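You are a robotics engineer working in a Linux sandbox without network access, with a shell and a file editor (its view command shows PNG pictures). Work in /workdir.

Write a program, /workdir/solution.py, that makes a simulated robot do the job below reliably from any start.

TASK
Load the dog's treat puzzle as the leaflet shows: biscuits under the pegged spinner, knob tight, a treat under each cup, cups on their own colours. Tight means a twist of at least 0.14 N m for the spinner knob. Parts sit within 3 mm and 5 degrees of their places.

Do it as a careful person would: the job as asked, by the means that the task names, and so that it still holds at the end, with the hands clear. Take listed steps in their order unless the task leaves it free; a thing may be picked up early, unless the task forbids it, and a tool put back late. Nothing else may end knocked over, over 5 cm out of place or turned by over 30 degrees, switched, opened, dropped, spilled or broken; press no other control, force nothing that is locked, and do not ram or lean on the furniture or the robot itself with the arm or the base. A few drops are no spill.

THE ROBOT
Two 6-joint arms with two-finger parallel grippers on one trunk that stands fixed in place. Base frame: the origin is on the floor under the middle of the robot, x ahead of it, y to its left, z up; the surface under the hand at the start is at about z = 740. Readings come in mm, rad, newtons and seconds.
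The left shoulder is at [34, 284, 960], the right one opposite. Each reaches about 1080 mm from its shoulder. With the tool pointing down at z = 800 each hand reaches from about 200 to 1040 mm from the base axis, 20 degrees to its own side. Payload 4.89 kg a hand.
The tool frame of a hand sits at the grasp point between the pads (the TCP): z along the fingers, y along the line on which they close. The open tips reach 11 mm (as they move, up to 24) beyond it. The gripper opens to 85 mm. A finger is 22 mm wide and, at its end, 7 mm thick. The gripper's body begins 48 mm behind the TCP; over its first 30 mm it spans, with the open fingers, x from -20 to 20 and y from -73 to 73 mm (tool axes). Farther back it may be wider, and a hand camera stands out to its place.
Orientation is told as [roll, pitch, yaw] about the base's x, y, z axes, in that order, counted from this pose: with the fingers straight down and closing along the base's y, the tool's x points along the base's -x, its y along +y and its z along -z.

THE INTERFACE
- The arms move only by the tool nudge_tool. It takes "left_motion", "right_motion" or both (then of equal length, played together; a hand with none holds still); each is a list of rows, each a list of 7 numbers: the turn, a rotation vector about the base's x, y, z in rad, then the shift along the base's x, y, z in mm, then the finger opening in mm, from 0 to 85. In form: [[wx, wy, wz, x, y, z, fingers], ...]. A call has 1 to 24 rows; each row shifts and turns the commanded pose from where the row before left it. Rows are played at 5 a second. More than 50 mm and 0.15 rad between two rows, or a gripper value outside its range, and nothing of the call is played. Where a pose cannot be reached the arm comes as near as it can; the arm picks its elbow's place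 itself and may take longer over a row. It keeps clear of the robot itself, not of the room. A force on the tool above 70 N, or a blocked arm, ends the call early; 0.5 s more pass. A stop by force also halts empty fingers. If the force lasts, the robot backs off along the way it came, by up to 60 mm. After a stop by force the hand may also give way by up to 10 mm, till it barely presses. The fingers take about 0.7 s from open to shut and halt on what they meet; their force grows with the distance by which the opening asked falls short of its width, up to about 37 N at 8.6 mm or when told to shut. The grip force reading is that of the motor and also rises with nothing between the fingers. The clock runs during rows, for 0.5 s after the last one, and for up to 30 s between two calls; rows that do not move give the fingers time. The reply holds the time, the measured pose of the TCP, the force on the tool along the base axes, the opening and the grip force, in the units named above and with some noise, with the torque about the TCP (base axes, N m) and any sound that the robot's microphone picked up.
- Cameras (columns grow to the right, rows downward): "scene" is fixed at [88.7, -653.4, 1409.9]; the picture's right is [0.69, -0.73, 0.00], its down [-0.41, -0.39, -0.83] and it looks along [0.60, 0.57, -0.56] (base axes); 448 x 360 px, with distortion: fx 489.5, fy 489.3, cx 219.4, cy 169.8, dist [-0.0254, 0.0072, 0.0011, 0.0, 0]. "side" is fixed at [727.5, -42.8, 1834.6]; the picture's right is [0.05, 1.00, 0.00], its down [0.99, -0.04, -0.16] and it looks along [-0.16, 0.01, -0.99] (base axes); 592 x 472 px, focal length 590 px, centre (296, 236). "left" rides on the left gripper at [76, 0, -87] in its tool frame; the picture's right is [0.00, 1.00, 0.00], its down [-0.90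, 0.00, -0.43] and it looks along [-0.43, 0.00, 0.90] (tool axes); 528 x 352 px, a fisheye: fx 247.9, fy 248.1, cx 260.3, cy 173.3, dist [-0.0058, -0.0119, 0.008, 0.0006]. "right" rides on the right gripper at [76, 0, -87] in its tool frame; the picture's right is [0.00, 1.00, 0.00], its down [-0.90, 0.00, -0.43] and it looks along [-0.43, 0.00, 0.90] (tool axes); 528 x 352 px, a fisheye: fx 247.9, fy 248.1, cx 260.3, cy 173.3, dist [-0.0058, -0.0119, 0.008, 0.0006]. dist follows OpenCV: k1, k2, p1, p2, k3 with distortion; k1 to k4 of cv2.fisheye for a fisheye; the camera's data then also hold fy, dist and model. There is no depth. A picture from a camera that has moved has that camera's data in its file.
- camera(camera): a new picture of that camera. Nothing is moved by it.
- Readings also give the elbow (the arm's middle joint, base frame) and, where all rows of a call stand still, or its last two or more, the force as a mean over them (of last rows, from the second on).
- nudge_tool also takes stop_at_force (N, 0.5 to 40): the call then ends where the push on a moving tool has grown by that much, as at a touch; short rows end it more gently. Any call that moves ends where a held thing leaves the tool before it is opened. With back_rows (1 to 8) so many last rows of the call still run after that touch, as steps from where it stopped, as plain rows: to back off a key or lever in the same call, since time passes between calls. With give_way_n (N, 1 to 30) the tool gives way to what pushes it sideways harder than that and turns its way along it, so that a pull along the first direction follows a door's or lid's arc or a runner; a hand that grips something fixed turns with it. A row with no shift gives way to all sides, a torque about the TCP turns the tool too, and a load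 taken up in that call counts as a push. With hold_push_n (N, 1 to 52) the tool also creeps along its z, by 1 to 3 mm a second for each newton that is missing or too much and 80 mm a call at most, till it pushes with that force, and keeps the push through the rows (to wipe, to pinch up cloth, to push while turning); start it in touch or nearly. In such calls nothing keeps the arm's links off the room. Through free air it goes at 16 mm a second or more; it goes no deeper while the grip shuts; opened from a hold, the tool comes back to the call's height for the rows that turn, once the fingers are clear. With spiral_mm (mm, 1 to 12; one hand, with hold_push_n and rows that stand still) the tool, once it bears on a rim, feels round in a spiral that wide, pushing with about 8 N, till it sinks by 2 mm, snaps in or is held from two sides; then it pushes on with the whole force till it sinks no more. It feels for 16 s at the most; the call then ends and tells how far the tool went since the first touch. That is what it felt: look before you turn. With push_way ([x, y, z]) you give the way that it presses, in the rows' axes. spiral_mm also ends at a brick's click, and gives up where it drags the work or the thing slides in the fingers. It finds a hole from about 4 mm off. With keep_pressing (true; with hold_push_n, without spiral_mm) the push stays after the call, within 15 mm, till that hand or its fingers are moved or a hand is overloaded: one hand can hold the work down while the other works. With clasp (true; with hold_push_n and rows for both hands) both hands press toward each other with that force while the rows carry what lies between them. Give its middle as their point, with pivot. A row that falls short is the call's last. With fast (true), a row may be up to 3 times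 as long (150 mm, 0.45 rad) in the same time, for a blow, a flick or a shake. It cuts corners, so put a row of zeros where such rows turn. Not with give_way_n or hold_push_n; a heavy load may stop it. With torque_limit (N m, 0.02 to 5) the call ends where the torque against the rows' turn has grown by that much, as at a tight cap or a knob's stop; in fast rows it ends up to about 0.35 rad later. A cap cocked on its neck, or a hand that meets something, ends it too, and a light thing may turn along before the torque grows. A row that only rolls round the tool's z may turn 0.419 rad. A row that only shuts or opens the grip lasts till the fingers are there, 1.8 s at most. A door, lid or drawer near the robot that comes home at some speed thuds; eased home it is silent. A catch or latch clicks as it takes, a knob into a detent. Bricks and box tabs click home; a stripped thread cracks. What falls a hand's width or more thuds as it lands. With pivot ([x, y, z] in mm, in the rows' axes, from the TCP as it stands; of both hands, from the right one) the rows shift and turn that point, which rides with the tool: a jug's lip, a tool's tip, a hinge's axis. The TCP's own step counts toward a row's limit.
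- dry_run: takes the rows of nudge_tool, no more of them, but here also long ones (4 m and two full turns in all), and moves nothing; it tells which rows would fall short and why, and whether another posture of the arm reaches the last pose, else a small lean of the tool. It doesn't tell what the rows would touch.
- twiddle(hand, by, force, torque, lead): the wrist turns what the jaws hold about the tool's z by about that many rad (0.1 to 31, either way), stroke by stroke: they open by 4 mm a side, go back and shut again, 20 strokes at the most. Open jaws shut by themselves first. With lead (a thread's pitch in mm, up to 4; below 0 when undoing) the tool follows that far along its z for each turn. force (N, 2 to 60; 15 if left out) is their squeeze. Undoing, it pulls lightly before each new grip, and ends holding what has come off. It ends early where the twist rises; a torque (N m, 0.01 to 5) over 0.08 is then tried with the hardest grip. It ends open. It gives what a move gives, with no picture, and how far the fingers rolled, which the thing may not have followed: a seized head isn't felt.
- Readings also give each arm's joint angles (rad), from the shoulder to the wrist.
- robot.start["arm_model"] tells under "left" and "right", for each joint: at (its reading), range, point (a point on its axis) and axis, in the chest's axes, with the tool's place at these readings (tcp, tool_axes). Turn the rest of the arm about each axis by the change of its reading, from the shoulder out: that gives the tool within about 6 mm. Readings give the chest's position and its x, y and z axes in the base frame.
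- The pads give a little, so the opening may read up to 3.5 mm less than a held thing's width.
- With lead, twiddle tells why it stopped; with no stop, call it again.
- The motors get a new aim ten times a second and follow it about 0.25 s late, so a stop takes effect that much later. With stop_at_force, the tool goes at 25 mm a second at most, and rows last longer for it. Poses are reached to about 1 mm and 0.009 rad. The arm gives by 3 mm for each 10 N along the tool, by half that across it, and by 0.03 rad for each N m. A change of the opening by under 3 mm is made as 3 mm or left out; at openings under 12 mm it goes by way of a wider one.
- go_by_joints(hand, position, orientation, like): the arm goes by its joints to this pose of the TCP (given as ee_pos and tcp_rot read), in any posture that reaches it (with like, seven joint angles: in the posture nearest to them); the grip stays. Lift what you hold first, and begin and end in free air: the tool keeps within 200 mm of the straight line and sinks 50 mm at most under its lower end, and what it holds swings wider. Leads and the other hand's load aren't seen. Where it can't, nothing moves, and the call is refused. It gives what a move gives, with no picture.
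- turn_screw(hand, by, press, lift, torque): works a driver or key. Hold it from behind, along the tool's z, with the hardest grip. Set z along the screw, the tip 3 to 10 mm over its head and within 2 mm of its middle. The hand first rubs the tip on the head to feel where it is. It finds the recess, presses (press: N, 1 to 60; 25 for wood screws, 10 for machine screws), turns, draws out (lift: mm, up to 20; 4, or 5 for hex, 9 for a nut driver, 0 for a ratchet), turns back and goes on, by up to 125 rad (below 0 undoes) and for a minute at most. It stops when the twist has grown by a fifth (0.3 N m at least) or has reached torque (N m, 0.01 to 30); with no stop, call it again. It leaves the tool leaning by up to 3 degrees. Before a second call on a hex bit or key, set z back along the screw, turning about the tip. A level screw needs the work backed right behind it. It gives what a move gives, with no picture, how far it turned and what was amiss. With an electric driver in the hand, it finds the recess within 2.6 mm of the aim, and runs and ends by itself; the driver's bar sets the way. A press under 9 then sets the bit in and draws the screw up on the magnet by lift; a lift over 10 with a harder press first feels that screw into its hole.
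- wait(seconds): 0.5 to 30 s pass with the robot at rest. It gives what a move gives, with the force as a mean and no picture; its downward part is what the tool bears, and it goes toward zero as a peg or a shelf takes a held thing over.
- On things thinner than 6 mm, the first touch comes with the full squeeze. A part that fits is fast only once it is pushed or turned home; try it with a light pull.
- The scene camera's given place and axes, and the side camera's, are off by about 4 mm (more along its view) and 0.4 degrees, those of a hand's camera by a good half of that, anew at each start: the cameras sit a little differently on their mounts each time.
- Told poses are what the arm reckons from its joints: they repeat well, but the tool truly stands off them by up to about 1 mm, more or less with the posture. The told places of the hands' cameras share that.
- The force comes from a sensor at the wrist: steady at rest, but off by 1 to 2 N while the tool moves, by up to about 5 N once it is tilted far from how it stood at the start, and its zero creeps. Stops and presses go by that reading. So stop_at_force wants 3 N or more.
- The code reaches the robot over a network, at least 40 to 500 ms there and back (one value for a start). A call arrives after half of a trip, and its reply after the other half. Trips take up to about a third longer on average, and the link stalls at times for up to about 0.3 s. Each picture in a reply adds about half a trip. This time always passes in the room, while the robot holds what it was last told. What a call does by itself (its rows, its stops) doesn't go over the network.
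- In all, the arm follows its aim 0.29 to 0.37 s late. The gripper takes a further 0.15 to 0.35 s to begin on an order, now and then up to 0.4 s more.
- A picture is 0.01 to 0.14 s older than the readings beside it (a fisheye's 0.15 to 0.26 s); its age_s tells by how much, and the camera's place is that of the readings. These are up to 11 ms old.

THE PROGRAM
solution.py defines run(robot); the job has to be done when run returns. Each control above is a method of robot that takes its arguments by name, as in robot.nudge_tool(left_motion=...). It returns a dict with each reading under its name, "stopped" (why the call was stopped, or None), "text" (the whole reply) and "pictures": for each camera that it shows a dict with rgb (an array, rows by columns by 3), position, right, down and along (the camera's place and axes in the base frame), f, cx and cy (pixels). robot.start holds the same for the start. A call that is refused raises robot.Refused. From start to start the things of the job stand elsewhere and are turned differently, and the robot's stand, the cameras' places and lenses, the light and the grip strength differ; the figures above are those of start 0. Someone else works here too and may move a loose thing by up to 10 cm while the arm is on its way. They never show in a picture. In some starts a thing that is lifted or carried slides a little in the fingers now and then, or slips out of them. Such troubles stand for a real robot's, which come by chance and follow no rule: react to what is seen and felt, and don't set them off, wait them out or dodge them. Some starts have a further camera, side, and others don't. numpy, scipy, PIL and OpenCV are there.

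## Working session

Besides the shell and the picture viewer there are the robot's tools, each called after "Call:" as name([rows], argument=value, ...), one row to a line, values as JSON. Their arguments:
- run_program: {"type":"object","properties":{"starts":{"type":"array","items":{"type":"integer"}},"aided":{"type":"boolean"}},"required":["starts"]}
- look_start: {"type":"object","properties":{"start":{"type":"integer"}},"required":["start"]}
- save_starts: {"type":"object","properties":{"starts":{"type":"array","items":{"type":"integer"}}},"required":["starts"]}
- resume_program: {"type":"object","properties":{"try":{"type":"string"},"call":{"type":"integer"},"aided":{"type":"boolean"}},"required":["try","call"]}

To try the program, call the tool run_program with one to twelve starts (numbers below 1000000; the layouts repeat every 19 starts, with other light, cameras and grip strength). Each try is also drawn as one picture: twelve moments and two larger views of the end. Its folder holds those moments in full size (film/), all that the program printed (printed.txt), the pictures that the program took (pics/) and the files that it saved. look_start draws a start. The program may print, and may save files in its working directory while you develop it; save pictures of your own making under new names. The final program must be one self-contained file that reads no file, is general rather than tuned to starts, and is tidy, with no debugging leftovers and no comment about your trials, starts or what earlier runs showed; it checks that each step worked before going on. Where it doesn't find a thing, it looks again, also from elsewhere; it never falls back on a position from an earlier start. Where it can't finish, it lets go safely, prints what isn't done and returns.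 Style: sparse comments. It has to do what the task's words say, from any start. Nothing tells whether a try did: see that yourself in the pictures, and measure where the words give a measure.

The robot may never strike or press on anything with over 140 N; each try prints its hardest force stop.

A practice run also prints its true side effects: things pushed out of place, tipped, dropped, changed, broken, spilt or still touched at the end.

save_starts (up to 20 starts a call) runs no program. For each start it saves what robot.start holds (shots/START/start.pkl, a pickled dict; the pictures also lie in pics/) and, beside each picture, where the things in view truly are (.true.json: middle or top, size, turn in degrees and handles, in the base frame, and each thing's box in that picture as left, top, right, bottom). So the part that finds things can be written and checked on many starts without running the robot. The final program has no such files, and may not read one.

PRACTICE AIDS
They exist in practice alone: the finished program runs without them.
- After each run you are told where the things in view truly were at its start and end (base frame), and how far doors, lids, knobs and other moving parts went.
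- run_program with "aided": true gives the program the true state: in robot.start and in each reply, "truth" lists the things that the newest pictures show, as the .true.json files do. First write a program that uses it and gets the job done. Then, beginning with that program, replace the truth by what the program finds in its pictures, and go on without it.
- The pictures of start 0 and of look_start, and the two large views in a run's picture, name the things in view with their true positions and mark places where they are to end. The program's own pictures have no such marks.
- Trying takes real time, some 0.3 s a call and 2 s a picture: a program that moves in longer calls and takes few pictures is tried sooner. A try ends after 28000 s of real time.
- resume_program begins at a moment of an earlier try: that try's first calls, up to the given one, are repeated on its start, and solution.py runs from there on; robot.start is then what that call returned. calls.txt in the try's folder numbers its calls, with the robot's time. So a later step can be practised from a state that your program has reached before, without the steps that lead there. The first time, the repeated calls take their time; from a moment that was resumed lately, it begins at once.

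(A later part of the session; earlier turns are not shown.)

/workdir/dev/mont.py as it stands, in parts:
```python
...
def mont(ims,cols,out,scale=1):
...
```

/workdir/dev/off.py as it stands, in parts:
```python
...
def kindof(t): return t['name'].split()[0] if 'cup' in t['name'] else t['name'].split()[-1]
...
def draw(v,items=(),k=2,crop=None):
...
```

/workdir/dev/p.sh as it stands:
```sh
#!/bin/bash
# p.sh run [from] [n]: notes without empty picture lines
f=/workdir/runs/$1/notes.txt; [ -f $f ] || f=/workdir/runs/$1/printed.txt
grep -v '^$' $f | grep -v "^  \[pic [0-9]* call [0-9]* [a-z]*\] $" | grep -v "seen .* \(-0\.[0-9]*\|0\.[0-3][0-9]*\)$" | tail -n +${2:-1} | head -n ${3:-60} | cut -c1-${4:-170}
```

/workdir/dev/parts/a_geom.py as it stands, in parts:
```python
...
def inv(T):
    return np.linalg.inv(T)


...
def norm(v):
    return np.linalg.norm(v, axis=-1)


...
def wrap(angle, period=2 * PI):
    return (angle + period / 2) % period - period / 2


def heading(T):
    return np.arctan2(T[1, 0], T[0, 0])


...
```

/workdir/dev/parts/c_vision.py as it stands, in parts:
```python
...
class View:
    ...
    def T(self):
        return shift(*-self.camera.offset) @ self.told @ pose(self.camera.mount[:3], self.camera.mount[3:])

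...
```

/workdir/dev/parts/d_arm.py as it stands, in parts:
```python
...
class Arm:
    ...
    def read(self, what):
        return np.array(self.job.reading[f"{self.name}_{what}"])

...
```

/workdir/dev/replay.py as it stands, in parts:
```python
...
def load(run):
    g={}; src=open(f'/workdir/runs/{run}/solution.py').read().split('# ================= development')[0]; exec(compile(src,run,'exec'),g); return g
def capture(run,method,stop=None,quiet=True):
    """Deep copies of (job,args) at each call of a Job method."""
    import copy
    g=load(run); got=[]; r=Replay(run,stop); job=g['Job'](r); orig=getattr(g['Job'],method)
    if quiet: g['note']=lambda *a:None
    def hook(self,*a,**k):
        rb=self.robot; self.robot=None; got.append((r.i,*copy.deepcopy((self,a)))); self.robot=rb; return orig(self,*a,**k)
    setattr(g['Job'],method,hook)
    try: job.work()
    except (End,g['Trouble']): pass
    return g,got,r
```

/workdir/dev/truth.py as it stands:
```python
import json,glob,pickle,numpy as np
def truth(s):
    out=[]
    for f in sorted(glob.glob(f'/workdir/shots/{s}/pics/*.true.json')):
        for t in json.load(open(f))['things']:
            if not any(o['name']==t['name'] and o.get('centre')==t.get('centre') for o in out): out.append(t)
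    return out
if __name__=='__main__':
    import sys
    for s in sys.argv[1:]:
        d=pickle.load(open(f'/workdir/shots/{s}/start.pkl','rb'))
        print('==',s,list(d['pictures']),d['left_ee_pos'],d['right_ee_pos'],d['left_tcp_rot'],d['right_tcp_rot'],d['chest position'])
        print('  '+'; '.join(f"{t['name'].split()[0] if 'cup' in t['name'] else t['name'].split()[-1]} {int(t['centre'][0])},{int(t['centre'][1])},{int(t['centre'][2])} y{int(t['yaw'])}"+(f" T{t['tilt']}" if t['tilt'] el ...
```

```bash
cd /workdir; dev/p.sh 012_start27 1 90 200; ls runs/012_start27 runs/012_start27/film
```

```text
  [pic 1 call 3 left] base [792, -4, 775] y-175 t0; biscuit [702, 212, 756] y58 t0; biscuit [678, 302, 754] y-108 t26; spinner [929, 274, 755] y-102 t0; peg [952, -306, 772] y-31 t0; treat [694, -128,
  [pic 2 call 5 left] mat [830, -40, 754] y-90 t0
calibrated right 775.76 0.83 [791.56  -4.8  775.77] [-1.94 -0.53  4.  ] [-4.69  4.99  1.7 ]
calibrated left 775.96 0.85 [791.23  -4.5  775.96] [ 0.02 -1.37 -3.45] [-2.96  1.43 -2.69]
  seen biscuit [700.79 210.51 755.18] 1.0 0.85
  seen biscuit [677.48 302.08 748.79] 0.93 0.75
  seen spinner [929.2  273.19 753.73] 1.0 0.94
  seen knob [793.11 288.37 757.61] 1.0 0.97
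  seen peg [ 952.88 -307.81  771.66] 1.0 0.85
  seen treat [ 693.4  -129.14  756.03] 0.99 0.85
  seen treat [ 885.23 -366.2   756.25] 0.97 0.86
  seen treat [ 883.52 -419.56  756.58] 0.99 0.87
  seen blue [ 679.27 -428.94  759.37] 0.98 0.91
  seen orange [ 828.13 -331.17  766.01] 1.0 0.65
  seen red [ 880.36 -205.91  766.01] 1.0 0.91
  seen biscuit [701.32 211.4  756.09] 1.0 0.81
move biscuit left 6.08 direct 45.7 True [ 0.    3.71 24.54] [-0.   -0.15 -0.99]
pregrasp biscuit 0.78 [ 0.26 -0.31 -0.  ] -0.08
grip biscuit 42.9 [0.09 0.03 0.19] 20.1
  [pic 18 call 51 left] biscuit [887, 5, 788] y95 t0
hold biscuit 0.69 [-0.09 -0.03  0.22] [ 0.01 -0.03 -0.01]
wide biscuit 0.93 [-2.53 -0.04  3.96] [ 0.01 -4.38 -0.01]
base 0.95 [-0.08 -0.14  0.46] -0.08
ease biscuit [-0.24 -0.42  9.58] [0.  0.4 0.2]
  [pic 19 call 57 left] biscuit [885, 5, 792] y95 t5
hold biscuit 0.91 [ 0.14  0.15 -0.  ] [ 0.01  0.01 -0.03]
wide biscuit 0.91 [-0.09  0.13  0.32] [-0.01  0.93 -0.25]
base 0.95 [ 0.19 -0.12 -0.25] 0.0
ease biscuit [ 0.12 -0.39  9.19] [0.2 0.6 0.3]
  [pic 20 call 63 left] biscuit [884, 4, 793] y95 t8
hold biscuit 0.89 [ 0.06 -0.1  -0.08] [0.   0.04 0.01]
wide biscuit 0.92 [ 0.04 -0.1  -0.12] [0.02 2.95 0.06]
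base 0.95 [-0.17  0.22  0.12] -0.02
ease biscuit [ 0.38 -0.55  8.88] [ 0.6 -0.4  0.3]
Trying again: the biscuit does not go into its place
  [pic 21 call 69 left] biscuit [718, 143, 774] y75 t8
hold biscuit 0.87 [-0.37 -0.06  0.03] [ 0.01  0.01 -0.02]
wide biscuit 0.88 [-1.03 -0.14  0.96] [-0.01  2.15 -0.07]
  [pic 22 call 77 left] biscuit [718, 144, 756] y73 t0
base 0.83 [ 0.06  0.27 -0.25] -0.05
seated biscuit 0.0 [0. 0. 0.] [0. 0. 0.]
  seen biscuit [716.94 143.3  753.94] 0.99 0.63
move biscuit left 6.01 direct 45.7 True [ 0.    3.71 24.54] [-0.   -0.15 -0.99]
pregrasp biscuit 0.58 [ 0.3   0.37 -0.  ] -0.32
grip biscuit 42.9 [ 0.34 -0.22  0.05] 20.1
  [pic 27 call 93 left] biscuit [888, 5, 788] y95 t0
hold biscuit 0.65 [-0.13 -0.06  0.2 ] [-0.01 -0.03  0.01]
wide biscuit 0.93 [-2.71 -0.04  4.18] [-0.   -3.82  0.04]
base 0.95 [ 0.01 -0.28  0.  ] 0.08
ease biscuit [0.26 0.06 9.5 ] [ 0.  -0.5 -0.1]
  [pic 28 call 99 left] biscuit [884, 5, 792] y95 t5
hold biscuit 0.91 [0.27 0.01 0.01] [ 0.    0.01 -0.01]
wide biscuit 0.92 [ 0.07 -0.04  0.27] [-0.    1.04 -0.09]
base 0.97 [-0.02  0.2   0.03] -0.01
ease biscuit [-0.05 -0.35  9.59] [0.  0.6 0.8]
hold biscuit 0.91 [-0.05  0.04 -0.02] [ 0.02  0.01 -0.03]
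wide biscuit 0.91 [-0.16  0.06  0.09] [ 0.    0.07 -0.06]
base 0.96 [ 0.02 -0.29  0.17] 0.0
ease biscuit [ 0.34 -0.19  9.28] [ 0.6  0.  -0.5]
Trying again: the biscuit does not go into its place
  [pic 30 call 108 left] biscuit [718, 144, 775] y75 t6
hold biscuit 0.88 [-0.17 -0.06  0.09] [ 0.   -0.01 -0.  ]
wide biscuit 0.88 [-0.83 -0.16  1.06] [0.03 0.07 0.11]
  [pic 31 call 116 left] biscuit [717, 144, 756] y74 t0
base 0.79 [0.34 0.58 0.2 ] -0.16
seated biscuit 0.0 [0. 0. 0.] [-0.  0. -0.]
  seen biscuit [677.55 301.06 753.69] 0.9 0.79
move biscuit left 6.48 direct 45.7 False [ 0.    3.48 23.06] [-0.   -0.15 -0.99]
pregrasp biscuit 0.72 [ 0.18  0.37 -0.  ] 1.27
grip biscuit 41.9 [ 0.24 -0.03 -0.56] 17.1
  [pic 36 call 131 left] biscuit [887, 4, 789] y-85 t2
hold biscuit 0.64 [-0.42 -0.03  0.64] [ 0.22 -2.22 -0.33]
wide biscuit 0.84 [-2.87 -0.12  4.31] [ 0.11 -3.82 -1.38]
base 0.96 [-0.36 -0.75  0.01] 0.17
ease biscuit [-0.24  0.19  9.63] [-0.1  0.2  0.3]
  [pic 37 call 137 left] biscuit [884, 5, 793] y-86 t4
hold biscuit 0.83 [ 0.41 -0.06  0.15] [ 0.07 -0.25 -0.11]
wide biscuit 0.85 [-0.09 -0.15  0.82] [ 0.04  0.8  -0.36]
base 0.96 [ 0.12  0.19 -0.23] 0.04
ease biscuit [ 0.36 -0.04  8.54] [0.9 0.4 0. ]
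  [pic 38 call 143 left] biscuit [884, 4, 792] y-86 t6
hold biscuit 0.86 [-0.51 -0.16 -0.08] [0.01 0.63 0.01]
wide biscuit 0.86 [-0.55 -0.25 -0.04] [ 0.03  1.29 -0.05]
base 0.96 [-0.23  0.08  0.11] 0.0
ease biscuit [ 0.34 -0.17  8.93] [-0.1  0.1 -0.5]
Trying again: the biscuit does not go into its place
  [pic 39 call 148 left] biscuit [717, 303, 775] y-91 t7
hold biscuit 0.86 [-0.15 -0.05  0.06] [-0.05  0.37  0.08]
wide biscuit 0.87 [-0.5  -0.02  0.54] [-0.03  1.74  0.28]
  [pic 40 call 156 left] biscuit [717, 302, 756] y-90 t0
runs/012_start27:
calls.txt
film
film.png
log.pkl
pics
printed.txt
solution.py

runs/012_start27/film:
00_0s.png
01_17s.png
02_39s.png
03_75s.png
04_91s.png
05_109s.png
06_131s.png
07_157s.png
08_187s.png
09_234s.png
10_275s.png
11_320s.png
```

```bash
cd /workdir; dev/p.sh 012_start27 91 60 200; tail -5 runs/012_start27/printed.txt; python - <<'E'
import json,glob
for s in (0,8,27,22):
    for f in glob.glob(f'/workdir/shots/{s}/pics/*scene.true.json'):
        d=json.load(open(f))
        for t in (d if isinstance(d,list) else d.get('things',d)):
            if 'biscuit' in str(t): print(s,t)
E
cat dev/t13.py dev/mont.py
```

```text
base 0.86 [ 0.27  0.24 -0.02] -0.05
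seated biscuit 0.0 [0. 0. 0.] [-0.  0. -0.]
  seen biscuit [716.29 301.58 752.54] 1.0 0.6
move biscuit left 5.88 direct 45.7 True [ 0.    3.48 23.06] [-0.   -0.15 -0.99]
pregrasp biscuit 0.53 [ 0.02 -0.94 -0.  ] -0.54
grip biscuit 41.9 [ 0.    0.02 -0.18] 16.7
  [pic 45 call 170 left] biscuit [887, 4, 788] y-85 t0
hold biscuit 0.62 [-1.2  -0.02  0.14] [-0.01 -0.02  0.01]
wide biscuit 0.85 [-3.95 -0.01  4.52] [ 0.02 -4.57 -0.12]
base 0.95 [-0.34 -0.42  0.1 ] -0.02
ease biscuit [0.24 0.15 8.1 ] [0.1 0.1 0.4]
  [pic 46 call 174 left] biscuit [884, 5, 793] y-85 t5
hold biscuit 0.85 [ 0.34 -0.03  0.04] [-0.01 -0.01  0.01]
wide biscuit 0.84 [-0.25  0.01  0.87] [ 0.01  0.76 -0.21]
base 0.95 [ 0.06  0.   -0.13] 0.03
ease biscuit [ 0.26 -0.05  7.71] [-0.7  0.2 -0.4]
  [pic 47 call 178 left] biscuit [883, 5, 793] y-85 t9
hold biscuit 0.82 [-0.12 -0.02 -0.05] [-0.02  0.03  0.03]
wide biscuit 0.83 [-0.06  0.04 -0.13] [-0.02  1.91  0.27]
base 0.95 [ 0.1   0.07 -0.13] -0.01
ease biscuit [0.48 0.33 7.31] [-0.2 -0.6  0.2]
Trying again: the biscuit does not go into its place
  [pic 48 call 184 left] biscuit [717, 303, 776] y-90 t10
hold biscuit 0.87 [-0.2   0.13  0.01] [-0.03  0.02  0.04]
wide biscuit 0.9 [-0.91  0.1   0.95] [-0.02  3.66  0.17]
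  [pic 49 call 192 left] biscuit [717, 303, 756] y-91 t0
base 0.8 [ 0.07  0.21 -0.08] -0.09
seated biscuit 0.0 [-0.  0.  0.] [0. 0. 0.]
Stopped: the biscuit could not be put in its place. Not done: biscuit, biscuit, spinner, knob, peg, treat, treat, treat, blue, orange, red.
 calls 196 pics 50




 calls 196 pics 50
0 {'name': 'bone biscuit', 'centre': [562.0, -99.0, 756.0], 'size': [46.0, 20.0, 16.0], 'yaw': 149.0, 'tilt': 0, 'foot_top_z': [748.0, 764.0], 'box': [168, 229, 192, 244]}
0 {'name': 'bone biscuit', 'centre': [675.0, 147.0, 756.0], 'size': [46.0, 20.0, 16.0], 'yaw': -22.0, 'tilt': 0, 'foot_top_z': [748.0, 764.0], 'box': [134, 160, 155, 173]}
8 {'name': 'bone biscuit', 'centre': [702.0, 212.0, 756.0], 'size': [46.0, 20.0, 16.0], 'yaw': 58.0, 'tilt': 0, 'foot_top_z': [748.0, 764.0], 'box': [136, 133, 146, 145]}
8 {'name': 'bone biscuit', 'centre': [678.0, 302.0, 754.0], 'size': [46.0, 20.0, 16.0], 'yaw': -108.0, 'tilt': 26, 'foot_top_z': [739.0, 768.0], 'box': [122, 121, 129, 133]}
27 {'name': 'bone biscuit', 'centre': [702.0, 212.0, 756.0], 'size': [46.0, 20.0, 16.0], 'yaw': 58.0, 'tilt': 0, 'foot_top_z': [748.0, 764.0], 'box': [276, 132, 293, 141]}
27 {'name': 'bone biscuit', 'centre': [678.0, 302.0, 754.0], 'size': [46.0, 20.0, 16.0], 'yaw': -108.0, 'tilt': 26, 'foot_top_z': [739.0, 768.0], 'box': [295, 116, 311, 126]}
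22 {'name': 'bone biscuit', 'centre': [791.0, 231.0, 756.0], 'size': [46.0, 20.0, 16.0], 'yaw': -165.0, 'tilt': 0, 'foot_top_z': [748.0, 764.0], 'box': [132, 245, 155, 260]}
22 {'name': 'bone biscuit', 'centre': [956.0, 314.0, 756.0], 'size': [46.0, 20.0, 16.0], 'yaw': -130.0, 'tilt': 0, 'foot_top_z': [748.0, 764.0], 'box': [47, 242, 71, 258]}
from off import *
from replay import capture
g,got,r=capture('011_start4','check_hold')
ims=[]
for i,job,(arm,v) in got:
    ims.append(draw(v,[(arm.held.shape,arm.T@arm.hold)],3,150))
mont(ims,4,'/workdir/v/a.png')
import sys,cv2,numpy as np
def mont(ims,cols,out,scale=1):
    ims=[cv2.imread(i) if isinstance(i,str) else i for i in ims]
    ims=[cv2.resize(i,None,fx=scale,fy=scale,interpolation=cv2.INTER_CUBIC if scale>1 else cv2.INTER_AREA) for i in ims]
    h=max(i.shape[0] for i in ims);w=max(i.shape[1] for i in ims)
    rows=(len(ims)+cols-1)//cols
    M=np.zeros((rows*h,cols*w,3),np.uint8)
    for k,i in enumerate(ims):
        M[k//cols*h:k//cols*h+i.shape[0],k%cols*w:k%cols*w+i.shape[1]]=i
    cv2.imwrite(out,M)
if __name__=='__main__':
    mont(sys.argv[4:],int(sys.argv[2]),sys.argv[1],float(sys.argv[3]))
```

```bash
cd /workdir/dev; cat > t15.py <<'E'
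from off import *
from replay import capture
import sys
ims=[]
for run in ('012_start27','012_start21'):
    g,got,r=capture(run,'check_hold',stop=110)
    for i,job,(arm,v) in got[:3]:
        if arm.held.kind!='biscuit': continue
        ims.append(draw(v,[(arm.held.shape,arm.T@arm.hold)],4,220))
mont(ims,3,'/workdir/v/a.png')
E
python t15.py; cat ../runs/012_start27/calls.txt | sed -n 40,60p | cut -c1-220
```

```text
Trying again: the biscuit does not go into its place
Trying again: the biscuit does not go into its place
40 76.8 s nudge_tool
41 76.9 s camera
42 79.8 s nudge_tool
43 80.0 s camera
44 81.3 s nudge_tool
45 85.7 s nudge_tool
46 86.8 s nudge_tool
47 88.0 s nudge_tool
48 90.7 s nudge_tool
49 92.7 s nudge_tool
50 95.6 s nudge_tool
51 95.7 s camera
52 97.0 s nudge_tool
53 98.2 s nudge_tool
54 99.4 s nudge_tool
55 101.5 s nudge_tool
56 102.8 s nudge_tool
57 103.0 s camera
58 104.3 s nudge_tool
59 105.5 s nudge_tool
60 106.8 s nudge_tool
```

View /workdir/v/a.png

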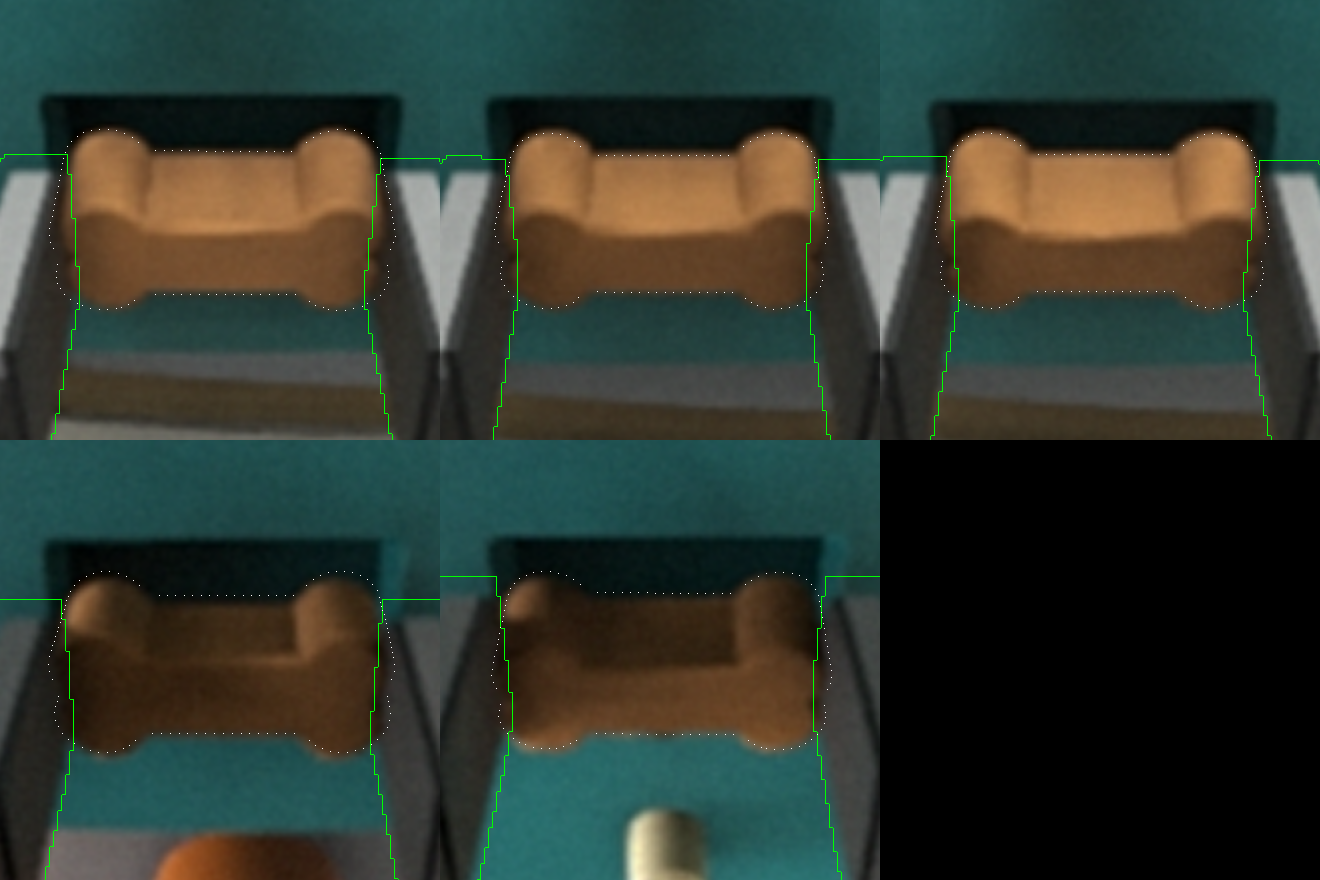

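```bash
cd /workdir/dev; cat > t16.py <<'E'
import pickle,glob,sys,collections,numpy as np
keys=collections.Counter()
for f in sorted(glob.glob('/workdir/runs/012_*/log.pkl'))+sorted(glob.glob('/workdir/runs/011_*/log.pkl')):
    st,log=pickle.load(open(f,'rb'))
    print(f.split('/')[3],len(log))
    for i,(n,kw,o) in enumerate(log):
        for k in o: keys[k]+=1
        for k in o:
            if 'sound' in k or 'hear' in k: print('   ',i+1,n,k,o[k])
        if o.get('stopped') and 'as much as' not in o['stopped']: print('   ',i+1,n,'stopped',o['stopped'][:150])
print(keys)
print(log[60][2]['text'])
E
python t16.py
```

```text
012_start19 303
    127 twiddle stopped the twist at the wrist rose to the torque asked for
012_start20 122
    50 nudge_tool stopped stopped in row 10 (left hand): the held thing left the tool; the commanded pose is now the measured one
012_start21 391
    157 twiddle stopped the twist at the wrist rose to the torque asked for
012_start22 156
012_start24 133
    50 nudge_tool stopped stopped in row 4 (left hand): the held thing left the tool; the commanded pose is now the measured one
012_start25 133
012_start27 196
012_start28 353
    171 twiddle stopped the twist at the wrist rose to the torque asked for
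012_start29 119
012_start34 158
012_start35 160
012_start37 164
011_start0 434
011_start4 344
    150 twiddle stopped the twist at the wrist rose to the torque asked for
Counter({'stopped': 3166, 'text': 3166, 'truth': 3166, 'pictures': 3166, 'real': 2388, 'clock': 2238, 'left_ee_pos': 2238, 'left_tcp_rot': 2238, 'left_contact_force': 2238, 'left_wrist_torque': 2238, 'left_grip_width': 2238, 'left_grasp_force': 2238, 'left_joint angles': 2238, 'left_elbow': 2238, 'right_ee_pos': 2238, 'right_tcp_rot': 2238, 'right_contact_force': 2238, 'right_wrist_torque': 2238, 'right_grip_width': 2238, 'right_grasp_force': 2238, 'right_joint angles': 2238, 'right_elbow': 2238, 'chest position': 2238, 'chest axes': 2238, "left joints allow a turn about the tool's z of": 1403, 'taken': 928, "right joints allow a turn about the tool's z of": 823, 'left_mean force': 209, 'right_mean force': 209, 'stopped in row 10 (left hand)': 26, 'stopped in row 9 (right hand)': 19, 'fingers rolled': 12, 'strokes': 12, 'stopped in row 8 (right hand)': 11, 'stopped in row 13 (left hand)': 11, 'stopped in row 11 (left hand)': 10, 'stopped in row 8 (left hand)': 9, 'stopped in row 10 (right hand)': 7, 'stopped in row 12 (left hand)': 6, 'stopped in row 9 (left hand)': 6, 'stopped in row 7 (left hand)': 6, 'stopped in row 14 (left hand)': 4, 'stopped in row 4 (left hand)': 3, 'stopped in row 11 (right hand)': 2, 'stopped in row 6 (left hand)': 2, 'stopped in row 5 (left hand)': 2, 'stopped in row 7 (right hand)': 2, 'stopped in row 13 (right hand)': 2, 'stopped in row 5 (right hand)': 1, 'stopped in row 6 (right hand)': 1})
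taken
```

```bash
cd /workdir; for s in 20 24; do echo == $s; dev/p.sh 012_start$s 15 42 170; done
```

```text
== 20
  seen biscuit [685.08 126.68 756.43] 1.0 0.82
move biscuit left 6.1 direct 45.7 True [ 0.    0.   24.82] [ 0.  0. -1.]
pregrasp biscuit 0.85 [-0.    0.08 -0.  ] -0.03
grip biscuit 44.8 [-0.09  0.14  0.08] 17.8
   call nudge_tool stopped in row 10 (left hand): the held thing left the tool; the commanded pose is now the measured one
Trying again: left arm: stopped in row 10 (left hand): the held thing left the tool; the commanded pose is now the measured one
  [pic 18 call 54 left] biscuit [731, 147, 758] y74 t90
base 0.81 [0.58 0.11 0.5 ] -0.01
seated biscuit 0.0 [0. 0. 0.] [-0. -0.  0.]
  seen biscuit [730.27 147.14 763.77] 0.12 0.68
  seen biscuit [729.8  145.59 760.37] -0.03 0.71
Trying again: no way to grip the biscuit
base 0.8 [-0.6  -0.4  -0.47] -0.08
seated biscuit 0.0 [ 0. -0.  0.] [ 0. -0.  0.]
  seen biscuit [713.61 429.85 756.82] 1.0 0.8
move biscuit left 6.0 direct 45.7 True [ 0.    0.   24.82] [ 0.  0. -1.]
pregrasp biscuit 0.83 [ 0.03  0.29 -0.  ] -0.34
grip biscuit 44.8 [-0.78  0.06  0.28] 17.3
  [pic 29 call 82 left] biscuit [832, 229, 788] y-179 t0
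hold biscuit 0.69 [-0.37 -0.05  0.22] [-0.02 -0.07  0.03]
wide biscuit 0.88 [-0.59 -0.12  0.95] [ 0.04 -5.11  0.15]
base 0.51 [-0.03  0.27 -0.03] -0.24
Trying again: the base has moved
  [pic 30 call 84 left] biscuit [742, -77, 772] y-120 t5
hold biscuit 0.93 [-0.53  0.21  0.03] [-0.01  0.02  0.  ]
wide biscuit 0.95 [-1.07  0.19  0.79] [-0.04  1.79  0.  ]
  [pic 31 call 92 left] biscuit [741, -75, 756] y-120 t0
base 0.84 [-0.01  0.22  0.31] 0.06
seated biscuit 0.0 [0. 0. 0.] [ 0. -0. -0.]
  seen biscuit [740.86 -74.68 755.63] 1.0 0.79
move biscuit left 5.7 direct 45.7 True [ 0.    0.   24.82] [ 0.  0. -1.]
pregrasp biscuit 0.87 [ 0.12 -0.47 -0.  ] 0.06
grip biscuit 44.8 [ 0.17 -0.28  0.18] 17.9
  [pic 36 call 108 left] biscuit [832, 229, 788] y-178 t0
hold biscuit 0.72 [-0.72  0.25  0.22] [ 0.01 -0.08 -0.03]
wide biscuit 0.9 [-1.04  0.12  1.11] [ 0.05 -4.96 -0.23]
base 0.48 [ 0.25 -0.17 -0.51] -0.44
Trying again: the base has moved
  [pic 37 call 110 left] biscuit [740, -77, 773] y-120 t5
hold biscuit 0.93 [-0.19 -0.2   0.02] [ 0.01  0.01 -0.  ]
wide biscuit 0.93 [-0.93 -0.24  1.08] [0.06 2.49 0.05]
  [pic 38 call 118 left] biscuit [741, -75, 756] y-121 t0
== 24
  seen biscuit [632.29 206.36 755.45] 0.93 0.82
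move biscuit left 6.41 direct 45.7 False [ 0.    0.   24.82] [ 0.  0. -1.]
pregrasp biscuit 0.74 [-0.08 -0.18 -0.  ] -1.15
grip biscuit 44.9 [-0.18 -0.73 -0.33] 20.0
   call nudge_tool stopped in row 4 (left hand): the held thing left the tool; the commanded pose is now the measured one
Trying again: left arm: stopped in row 4 (left hand): the held thing left the tool; the commanded pose is now the measured one
  [pic 18 call 54 left] biscuit [621, 185, 752] y-125 t15
base 0.81 [-0.44 -0.28  0.26] 0.15
seated biscuit 0.0 [ 0. -0.  0.] [ 0. -0. -0.]
  seen peg [915.16 -98.05 773.62] 1.0 0.96
  seen biscuit [619.68 186.08 751.63] 0.97 0.85
  seen biscuit [ 771.99 -172.34  765.4 ] 0.88 0.54
  seen biscuit [620.2  185.68 752.46] 0.96 0.81
move biscuit left 5.93 direct 45.7 False [ 0.    0.   24.82] [ 0.  0. -1.]
pregrasp biscuit 0.82 [-0.47 -0.52 -0.  ] 0.15
grip biscuit 39.8 [-1.01  0.02 -4.38] 3.3
Trying again: the biscuit is not between the fingers
  [pic 25 call 76 left] biscuit [622, 187, 752] y-121 t16
base 0.82 [ 0.36 -0.1  -0.08] -0.05
seated biscuit 0.0 [0. 0. 0.] [ 0.  0. -0.]
  seen peg [ 920.26 -112.94  765.5 ] 1.0 0.79
  seen biscuit [702.89 402.98 756.51] 1.0 0.77
move biscuit left 6.07 direct 45.7 True [ 0.    0.   24.82] [ 0.  0. -1.]
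pregrasp biscuit 0.81 [-0.2  -0.26 -0.  ] 0.52
grip biscuit 45.2 [-0.01  0.2  -0.32] 17.2
  [pic 30 call 93 left] biscuit [790, 144, 789] y-180 t0
hold biscuit 0.77 [-0.02 -0.36  0.19] [-0.   -0.07  0.02]
wide biscuit 0.93 [-0.62 -0.4   1.48] [ 0.07 -5.17  0.3 ]
base 0.49 [0.06 0.2  0.01] -0.29
Trying again: the base has moved
  [pic 31 call 95 left] biscuit [848, 277, 772] y-90 t5
hold biscuit 0.93 [-0.31  0.48 -0.07] [ 0.    0.   -0.04]
wide biscuit 0.94 [ 0.16  0.5  -0.95] [-0.05  0.36 -0.19]
  [pic 32 call 103 left] biscuit [848, 276, 756] y-91 t0
base 0.83 [-0.16 -0.17  0.15] -0.0
seated biscuit 0.0 [-0.  0.  0.] [ 0. -0.  0.]
  seen peg [ 925.92 -133.23  760.39] 0.93 0.72
  seen biscuit [621.41 187.07 752.41] 0.96 0.81
move biscuit left 5.89 direct 45.7 False [ 0.    0.   24.82] [ 0.  0. -1.]
pregrasp biscuit 0.71 [ 0.09 -0.38 -0.  ] 0.7
grip biscuit 44.9 [-0.29 -0.33 -0.35] 17.9
  [pic 37 call 119 left] biscuit [790, 144, 788] y180 t1
```

```bash
cd /workdir/dev; cat > t17.py <<'E'
import pickle,glob,sys,collections,numpy as np
np.set_printoptions(precision=1,suppress=True,linewidth=200)
run,a,b=sys.argv[1],int(sys.argv[2]),int(sys.argv[3])
st,log=pickle.load(open(f'/workdir/runs/{run}/log.pkl','rb'))
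for i,(n,kw,o) in enumerate(log):
    if a<=i+1<=b:
        if n=='camera': print(i+1,'camera',kw['camera'],len(o['truth'])); continue
        h='left' if 'left_motion' in kw or kw.get('hand')=='left' else 'right'
        rows=np.array(kw.get(h+'_motion',[[0]*7]))
        print(i+1,n[:5],h[0],f"t{o['clock']:.1f}",len(rows),rows[:,3:6].sum(0),f'op{rows[-1,6]:.1f}',{k:v for k,v in kw.items() if 'motion' not in k and k!='hand'} or '','->',np.array(o[h+'_ee_pos']),'F',np.array(o[h+'_contact_force']),'w',o[h+'_grip_width'],'g',o[h+'_grasp_force'],(o['stopped'] or '')[:90],len(o['truth']))
E
python t17.py 012_start20 44 56;python t17.py 012_start24 44 56; python t17.py 012_start27 44 62; python - <<'E'
import pickle
st,log=pickle.load(open(f'/workdir/runs/012_start20/log.pkl','rb'))
print(log[49][2]['text'])
E
```

```text
44 nudge l t75.8 2 [-0.4 -0.5 -8.1] op58.7  -> [684.7 126.3 822.4] F [-1.  -0.3  0.8] w 59.2 g 0.1  14
45 nudge l t80.0 17 [  0.4   0.5 -41.7] op58.7 {'stop_at_force': 5} -> [684.8 126.8 780. ] F [-1.  -0.2  0.5] w 59.2 g 0.0  14
46 nudge l t81.1 2 [ 0.3 -0.   0.7] op58.7  -> [685.5 126.3 781.2] F [-0.8 -0.3  0.1] w 59.2 g 0.1  14
47 nudge l t82.2 2 [-0.4  0.5 -0.5] op58.7  -> [684.8 126.9 780.2] F [-0.5  0.4  0.2] w 59.2 g 0.0  14
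48 nudge l t83.8 3 [0. 0. 0.] op38.7  -> [685.  126.9 780.6] F [-0.4  0.1  0.8] w 44.8 g 17.8  14
49 nudge l t85.7 6 [ 0.  0. 15.] op38.7 {'stop_at_force': 10} -> [684.4 127.  794.9] F [-1.5 -0.1 -0.8] w 44.8 g 18.1  14
50 nudge l t88.3 23 [148.3 102.1  17.7] op38.7  -> [749.7 171.5 839.2] F [-1.8 -0.2 -0.7] w 38.4 g 0.0 stopped in row 10 (left hand): the held thing left the tool; the commanded pose is now the 14
51 nudge l t90.0 3 [0. 0. 0.] op46.4  -> [749.7 171.5 839.1] F [-1.5 -0.4 -0.8] w 46.4 g 0.1  14
52 nudge l t91.5 4 [ 0.   0.1 35. ] op46.4  -> [749.9 171.6 874.1] F [-0.5  0.  -0.1] w 46.4 g 0.1  14
53 nudge l t93.3 5 [137.5 -24.4  12.3] op85.0  -> [887.3 147.  887.4] F [-1.2 -0.3 -1.8] w 85.1 g 0.0  14
54 camera left 14
55 nudge l t95.1 5 [ 11.4 155.4  -1. ] op85.0  -> [899.2 302.6 885.4] F [-0.7 -0.7 -0.3] w 85.1 g 0.1  14
56 camera left 14
44 nudge l t77.1 2 [ 2.2  1.  -8.2] op58.7  -> [614.1 196.3 818. ] F [-0.1 -0.6  0.2] w 58.9 g 0.0  14
45 nudge l t81.3 17 [  8.8   9.4 -39.5] op58.7 {'stop_at_force': 5} -> [623.  206.4 779.4] F [-0.1 -0.6  0.1] w 58.9 g 0.1  14
46 nudge l t82.4 2 [-0.1 -0.7 -0.9] op58.7  -> [622.8 206.5 778.4] F [-0.2 -0.8  0.4] w 58.9 g 0.1  14
47 nudge l t83.5 2 [ 0.1 -0.8  0.1] op58.7  -> [622.5 205.1 778.5] F [ 0.1 -0.8  0.3] w 58.9 g 0.0  14
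48 nudge l t85.3 3 [0. 0. 0.] op38.7  -> [622.4 205.1 778.6] F [ 0.  -0.8  0.3] w 44.9 g 20.0  14
49 nudge l t87.3 6 [-3.2 -3.1 14.3] op38.7 {'stop_at_force': 10} -> [619.3 202.5 792.8] F [ 0.  -0.7 -0.3] w 44.9 g 20.5  14
50 nudge l t88.7 13 [171.4 -59.5  20.2] op38.7  -> [652.6 190.7 844.9] F [-0.3 -0.4  0. ] w 37.1 g 0.1 stopped in row 4 (left hand): the held thing left the tool; the commanded pose is now the  14
51 nudge l t90.5 3 [0. 0. 0.] op45.1  -> [652.8 190.7 844.7] F [-0.2 -0.7 -0.2] w 45.2 g 0.1  14
52 nudge l t92.0 4 [-7.6 -5.1 33.8] op45.1  -> [645.3 185.5 878.4] F [-0.2 -0.5 -0.1] w 45.2 g 0.0  14
53 nudge l t94.9 10 [234.3  17.5  -7.7] op85.0  -> [878.9 202.7 870.2] F [-0.4  0.  -0.3] w 85.0 g 0.1  14
54 camera left 14
55 nudge l t96.8 5 [ -27.7 -148.     0.5] op85.0  -> [851.8  54.7 870.4] F [ 0.   0.2 -0.7] w 85.0 g 0.0  14
56 camera left 14
44 nudge l t81.3 2 [ 0.3  0.3 -8. ] op58.7  -> [698.2 212.5 823.3] F [0.  0.1 0.2] w 58.9 g 0.1  13
45 nudge l t85.7 18 [  0.2   0.5 -42.8] op58.7 {'stop_at_force': 5} -> [698.1 212.8 779.5] F [0.1 0.2 0.6] w 58.9 g 0.1  13
46 nudge l t86.8 2 [0.3 0.2 1. ] op58.7  -> [698.4 213.1 780.9] F [-0.3  0.5 -0.4] w 58.9 g 0.2  13
47 nudge l t88.0 2 [ 0.  -0.1 -0.4] op58.7  -> [698.3 213.  779.8] F [-0.1  0.8 -1. ] w 58.9 g 0.0  13
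48 nudge l t90.7 3 [0. 0. 0.] op38.7  -> [698.4 213.1 780.3] F [ 0.   0.5 -0.3] w 42.9 g 20.1  13
49 nudge l t92.7 6 [ 0.  0. 15.] op38.7 {'stop_at_force': 10} -> [698.3 213.2 795.2] F [ 0.  -0.1 -1.1] w 42.9 g 20.0  13
50 nudge l t95.6 10 [ 184.7 -208.5   17.1] op38.7  -> [883.4   4.9 812.7] F [-0.2 -0.4 -0.1] w 42.9 g 19.6  14
51 camera left 14
52 nudge l t97.0 2 [-1.3 -0.3  4.1] op38.7  -> [882.    4.  816.5] F [-0.1 -0.5 -0.6] w 42.9 g 19.8  14
53 nudge l t98.2 2 [0.1 0.6 0.3] op38.7  -> [882.8   4.8 816.5] F [ 0.  -0.2 -0.4] w 42.9 g 20.6  14
54 nudge l t99.4 2 [-0.7 -0.2  0.3] op38.7  -> [881.2   5.  817.1] F [ 0.6 -0.4 -0.5] w 42.9 g 20.6  14
55 nudge l t101.5 11 [  0.9  -0.4 -21.4] op38.7 {'stop_at_force': 4} -> [881.9   4.2 807.8] F [0.  0.4 0.2] w 42.9 g 19.9 stopped in row 7 (left hand): the force on the tool changed by as much as was asked; the c 14
56 nudge l t102.8 3 [0.2 0.4 9. ] op38.7  -> [882.8   5.1 816.7] F [ 0.   0.4 -0.7] w 42.9 g 20.6  14
57 camera left 14
58 nudge l t104.3 2 [-0.7 -0.5 -0.2] op38.7  -> [881.3   4.9 816.5] F [ 0.2  0.3 -0.3] w 42.9 g 20.7  14
59 nudge l t105.5 2 [ 0.8 -0.3  0. ] op38.7  -> [882.1   4.6 816.7] F [ 0.1  0.5 -0.4] w 42.9 g 20.2  14
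60 nudge l t106.8 2 [-0.  -0.  -0.2] op38.7  -> [882.    4.5 816.8] F [ 0.   0.3 -0.3] w 42.9 g 19.6  14
61 nudge l t109.1 11 [  0.1   0.1 -21.1] op38.7 {'stop_at_force': 4} -> [882.2   4.2 807.4] F [0.2 0.6 0.3] w 42.9 g 20.1 stopped in row 8 (left hand): the force on the tool changed by as much as was asked; the c 14
62 nudge l t110.5 3 [-0.1  0.4  9.1] op38.7  -> [882.4   4.2 817. ] F [-0.5  0.5 -1.1] w 42.9 g 20.3  14
clock: 88.3
left_ee_pos: [749.7, 171.5, 839.2]
left_tcp_rot: [-0.003, 0.0, -0.075]
left_contact_force: [-1.8, -0.2, -0.7]
left_wrist_torque: [0.02, -0.27, 0.0]
left_grip_width: 38.4
left_grasp_force: 0.0
left_joint angles: [0.161, 0.724, 0.0, 1.372, 2.096, 1.567, 0.086]
left_elbow: [337.1, 368.0, 1278.0]
right_ee_pos: [480.2, -499.8, 1000.0]
right_tcp_rot: [-0.002, -0.007, -0.005]
right_contact_force: [-0.2, -0.2, 0.0]
right_wrist_torque: [0.03, -0.01, 0.01]
right_grip_width: 85.1
right_grasp_force: 0.0
right_joint angles: [-0.508, -0.147, 0.0, 2.08, 1.941, 1.569, -0.501]
right_elbow: [9.0, -383.9, 1380.1]
left joints allow a turn about the tool's z of: [3.142, -2.967]
chest position: [-0.1, -0.0, 960.2]
chest axes: [[1.0, 0.0, 0.0001], [0.0, 1.0, 0.0], [-0.0001, 0.0, 1.0]]
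stopped in row 10 (left hand): the held thing left the tool; the commanded pose is now the measured one
```

```bash
cd /workdir/dev; cat > t18.py <<'E'
from off import *
from replay import capture
import sys,io,contextlib
from multiprocessing import Pool
def one(run):
    with contextlib.redirect_stdout(io.StringIO()):
        try: g,got,r=capture(run,'check_hold')
        except BaseException as e: return run+' '+repr(e),[]
    out=[run]; data=[]; last=None
    for i,job,(arm,v) in got:
        tr=r.log[i-1][2]['truth']; P=(arm.T@arm.hold)[:3,3]
        c=[t for t in tr if 'centre' in t and kindof(t)==arm.held.kind]
        if not c: continue
        t=min(c,key=lambda t:norm(np.array(t['centre'])-P))
        H=(inv(arm.T)@np.r_[t['centre'],1])[:3]
        out.append(f"  {i} {arm.held.kind} {arm.name[0]} w{arm.read('grip_width')} g{arm.read('grasp_force')} hold {arm.hold[:3,3]} true-planned {H-arm.hold[:3,3]} tilt {t['tilt']} vs {np.degrees(np.arccos(np.clip((arm.T@arm.hold)[2,2],-1,1))):.0f} yaw {wrap(t['yaw']-np.degrees(heading(arm.T@arm.hold)),180):.0f}")
        p=r.log[i-1][2]['pictures'][arm.name]
        data.append(dict(run=run,i=i,kind=arm.held.kind,T=arm.T,hold=arm.hold,truth=t,pic=p,w=float(arm.read('grip_width')),mount=arm.camera.mount,gain=arm.camera.gain,offset=arm.camera.offset,base=job.scene.base,level=arm.held.level))
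    return '\n'.join(out),data
if __name__=='__main__':
    with Pool(6) as p: res=p.map(one,sys.argv[1:])
    for t,_ in res: print(t)
    pickle.dump([d for _,ds in res for d in ds],open('/workdir/dev/hold.pkl','wb'))
E
sed -i "s/except (End,g\['Trouble'\]): pass/except (End,g['Trouble'],g['Hopeless']): pass/" replay.py; nproc; time python t18.py 011_start4 $(cd ../runs; ls -d 012_*) | cut -c1-150
```

```text
2multiprocessing.pool.RemoteTraceback: 
"""
Traceback (most recent call last):
  File "/workdir/dev/t18.py", line 18, in one
    data.append(dict(run=run,i=i,kind=arm.held.kind,T=arm.T,hold=arm.hold,truth=t,pic=p,w=float(arm.read('grip_width')),mount=arm.camera.mount,gain=arm.camera.gain,offset=arm.camera.offset,base=job.scene.base,level=arm.held.level))
                                                                                                                                                                           ^^^^^^^^^^^^^^^^^
AttributeError: 'Camera' object has no attribute 'offset'
"""

The above exception was the direct cause of the following exception:

Traceback (most recent call last):
  File "/workdir/dev/t18.py", line 21, in <module>
    with Pool(6) as p: res=p.map(one,sys.argv[1:])
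                           ~~~~~^^^^^^^^^^^^^^^^^^
AttributeError: 'Camera' object has no attribute 'offset'

real	2m1.889s
user	3m54.095s
sys	0m6.341s
```

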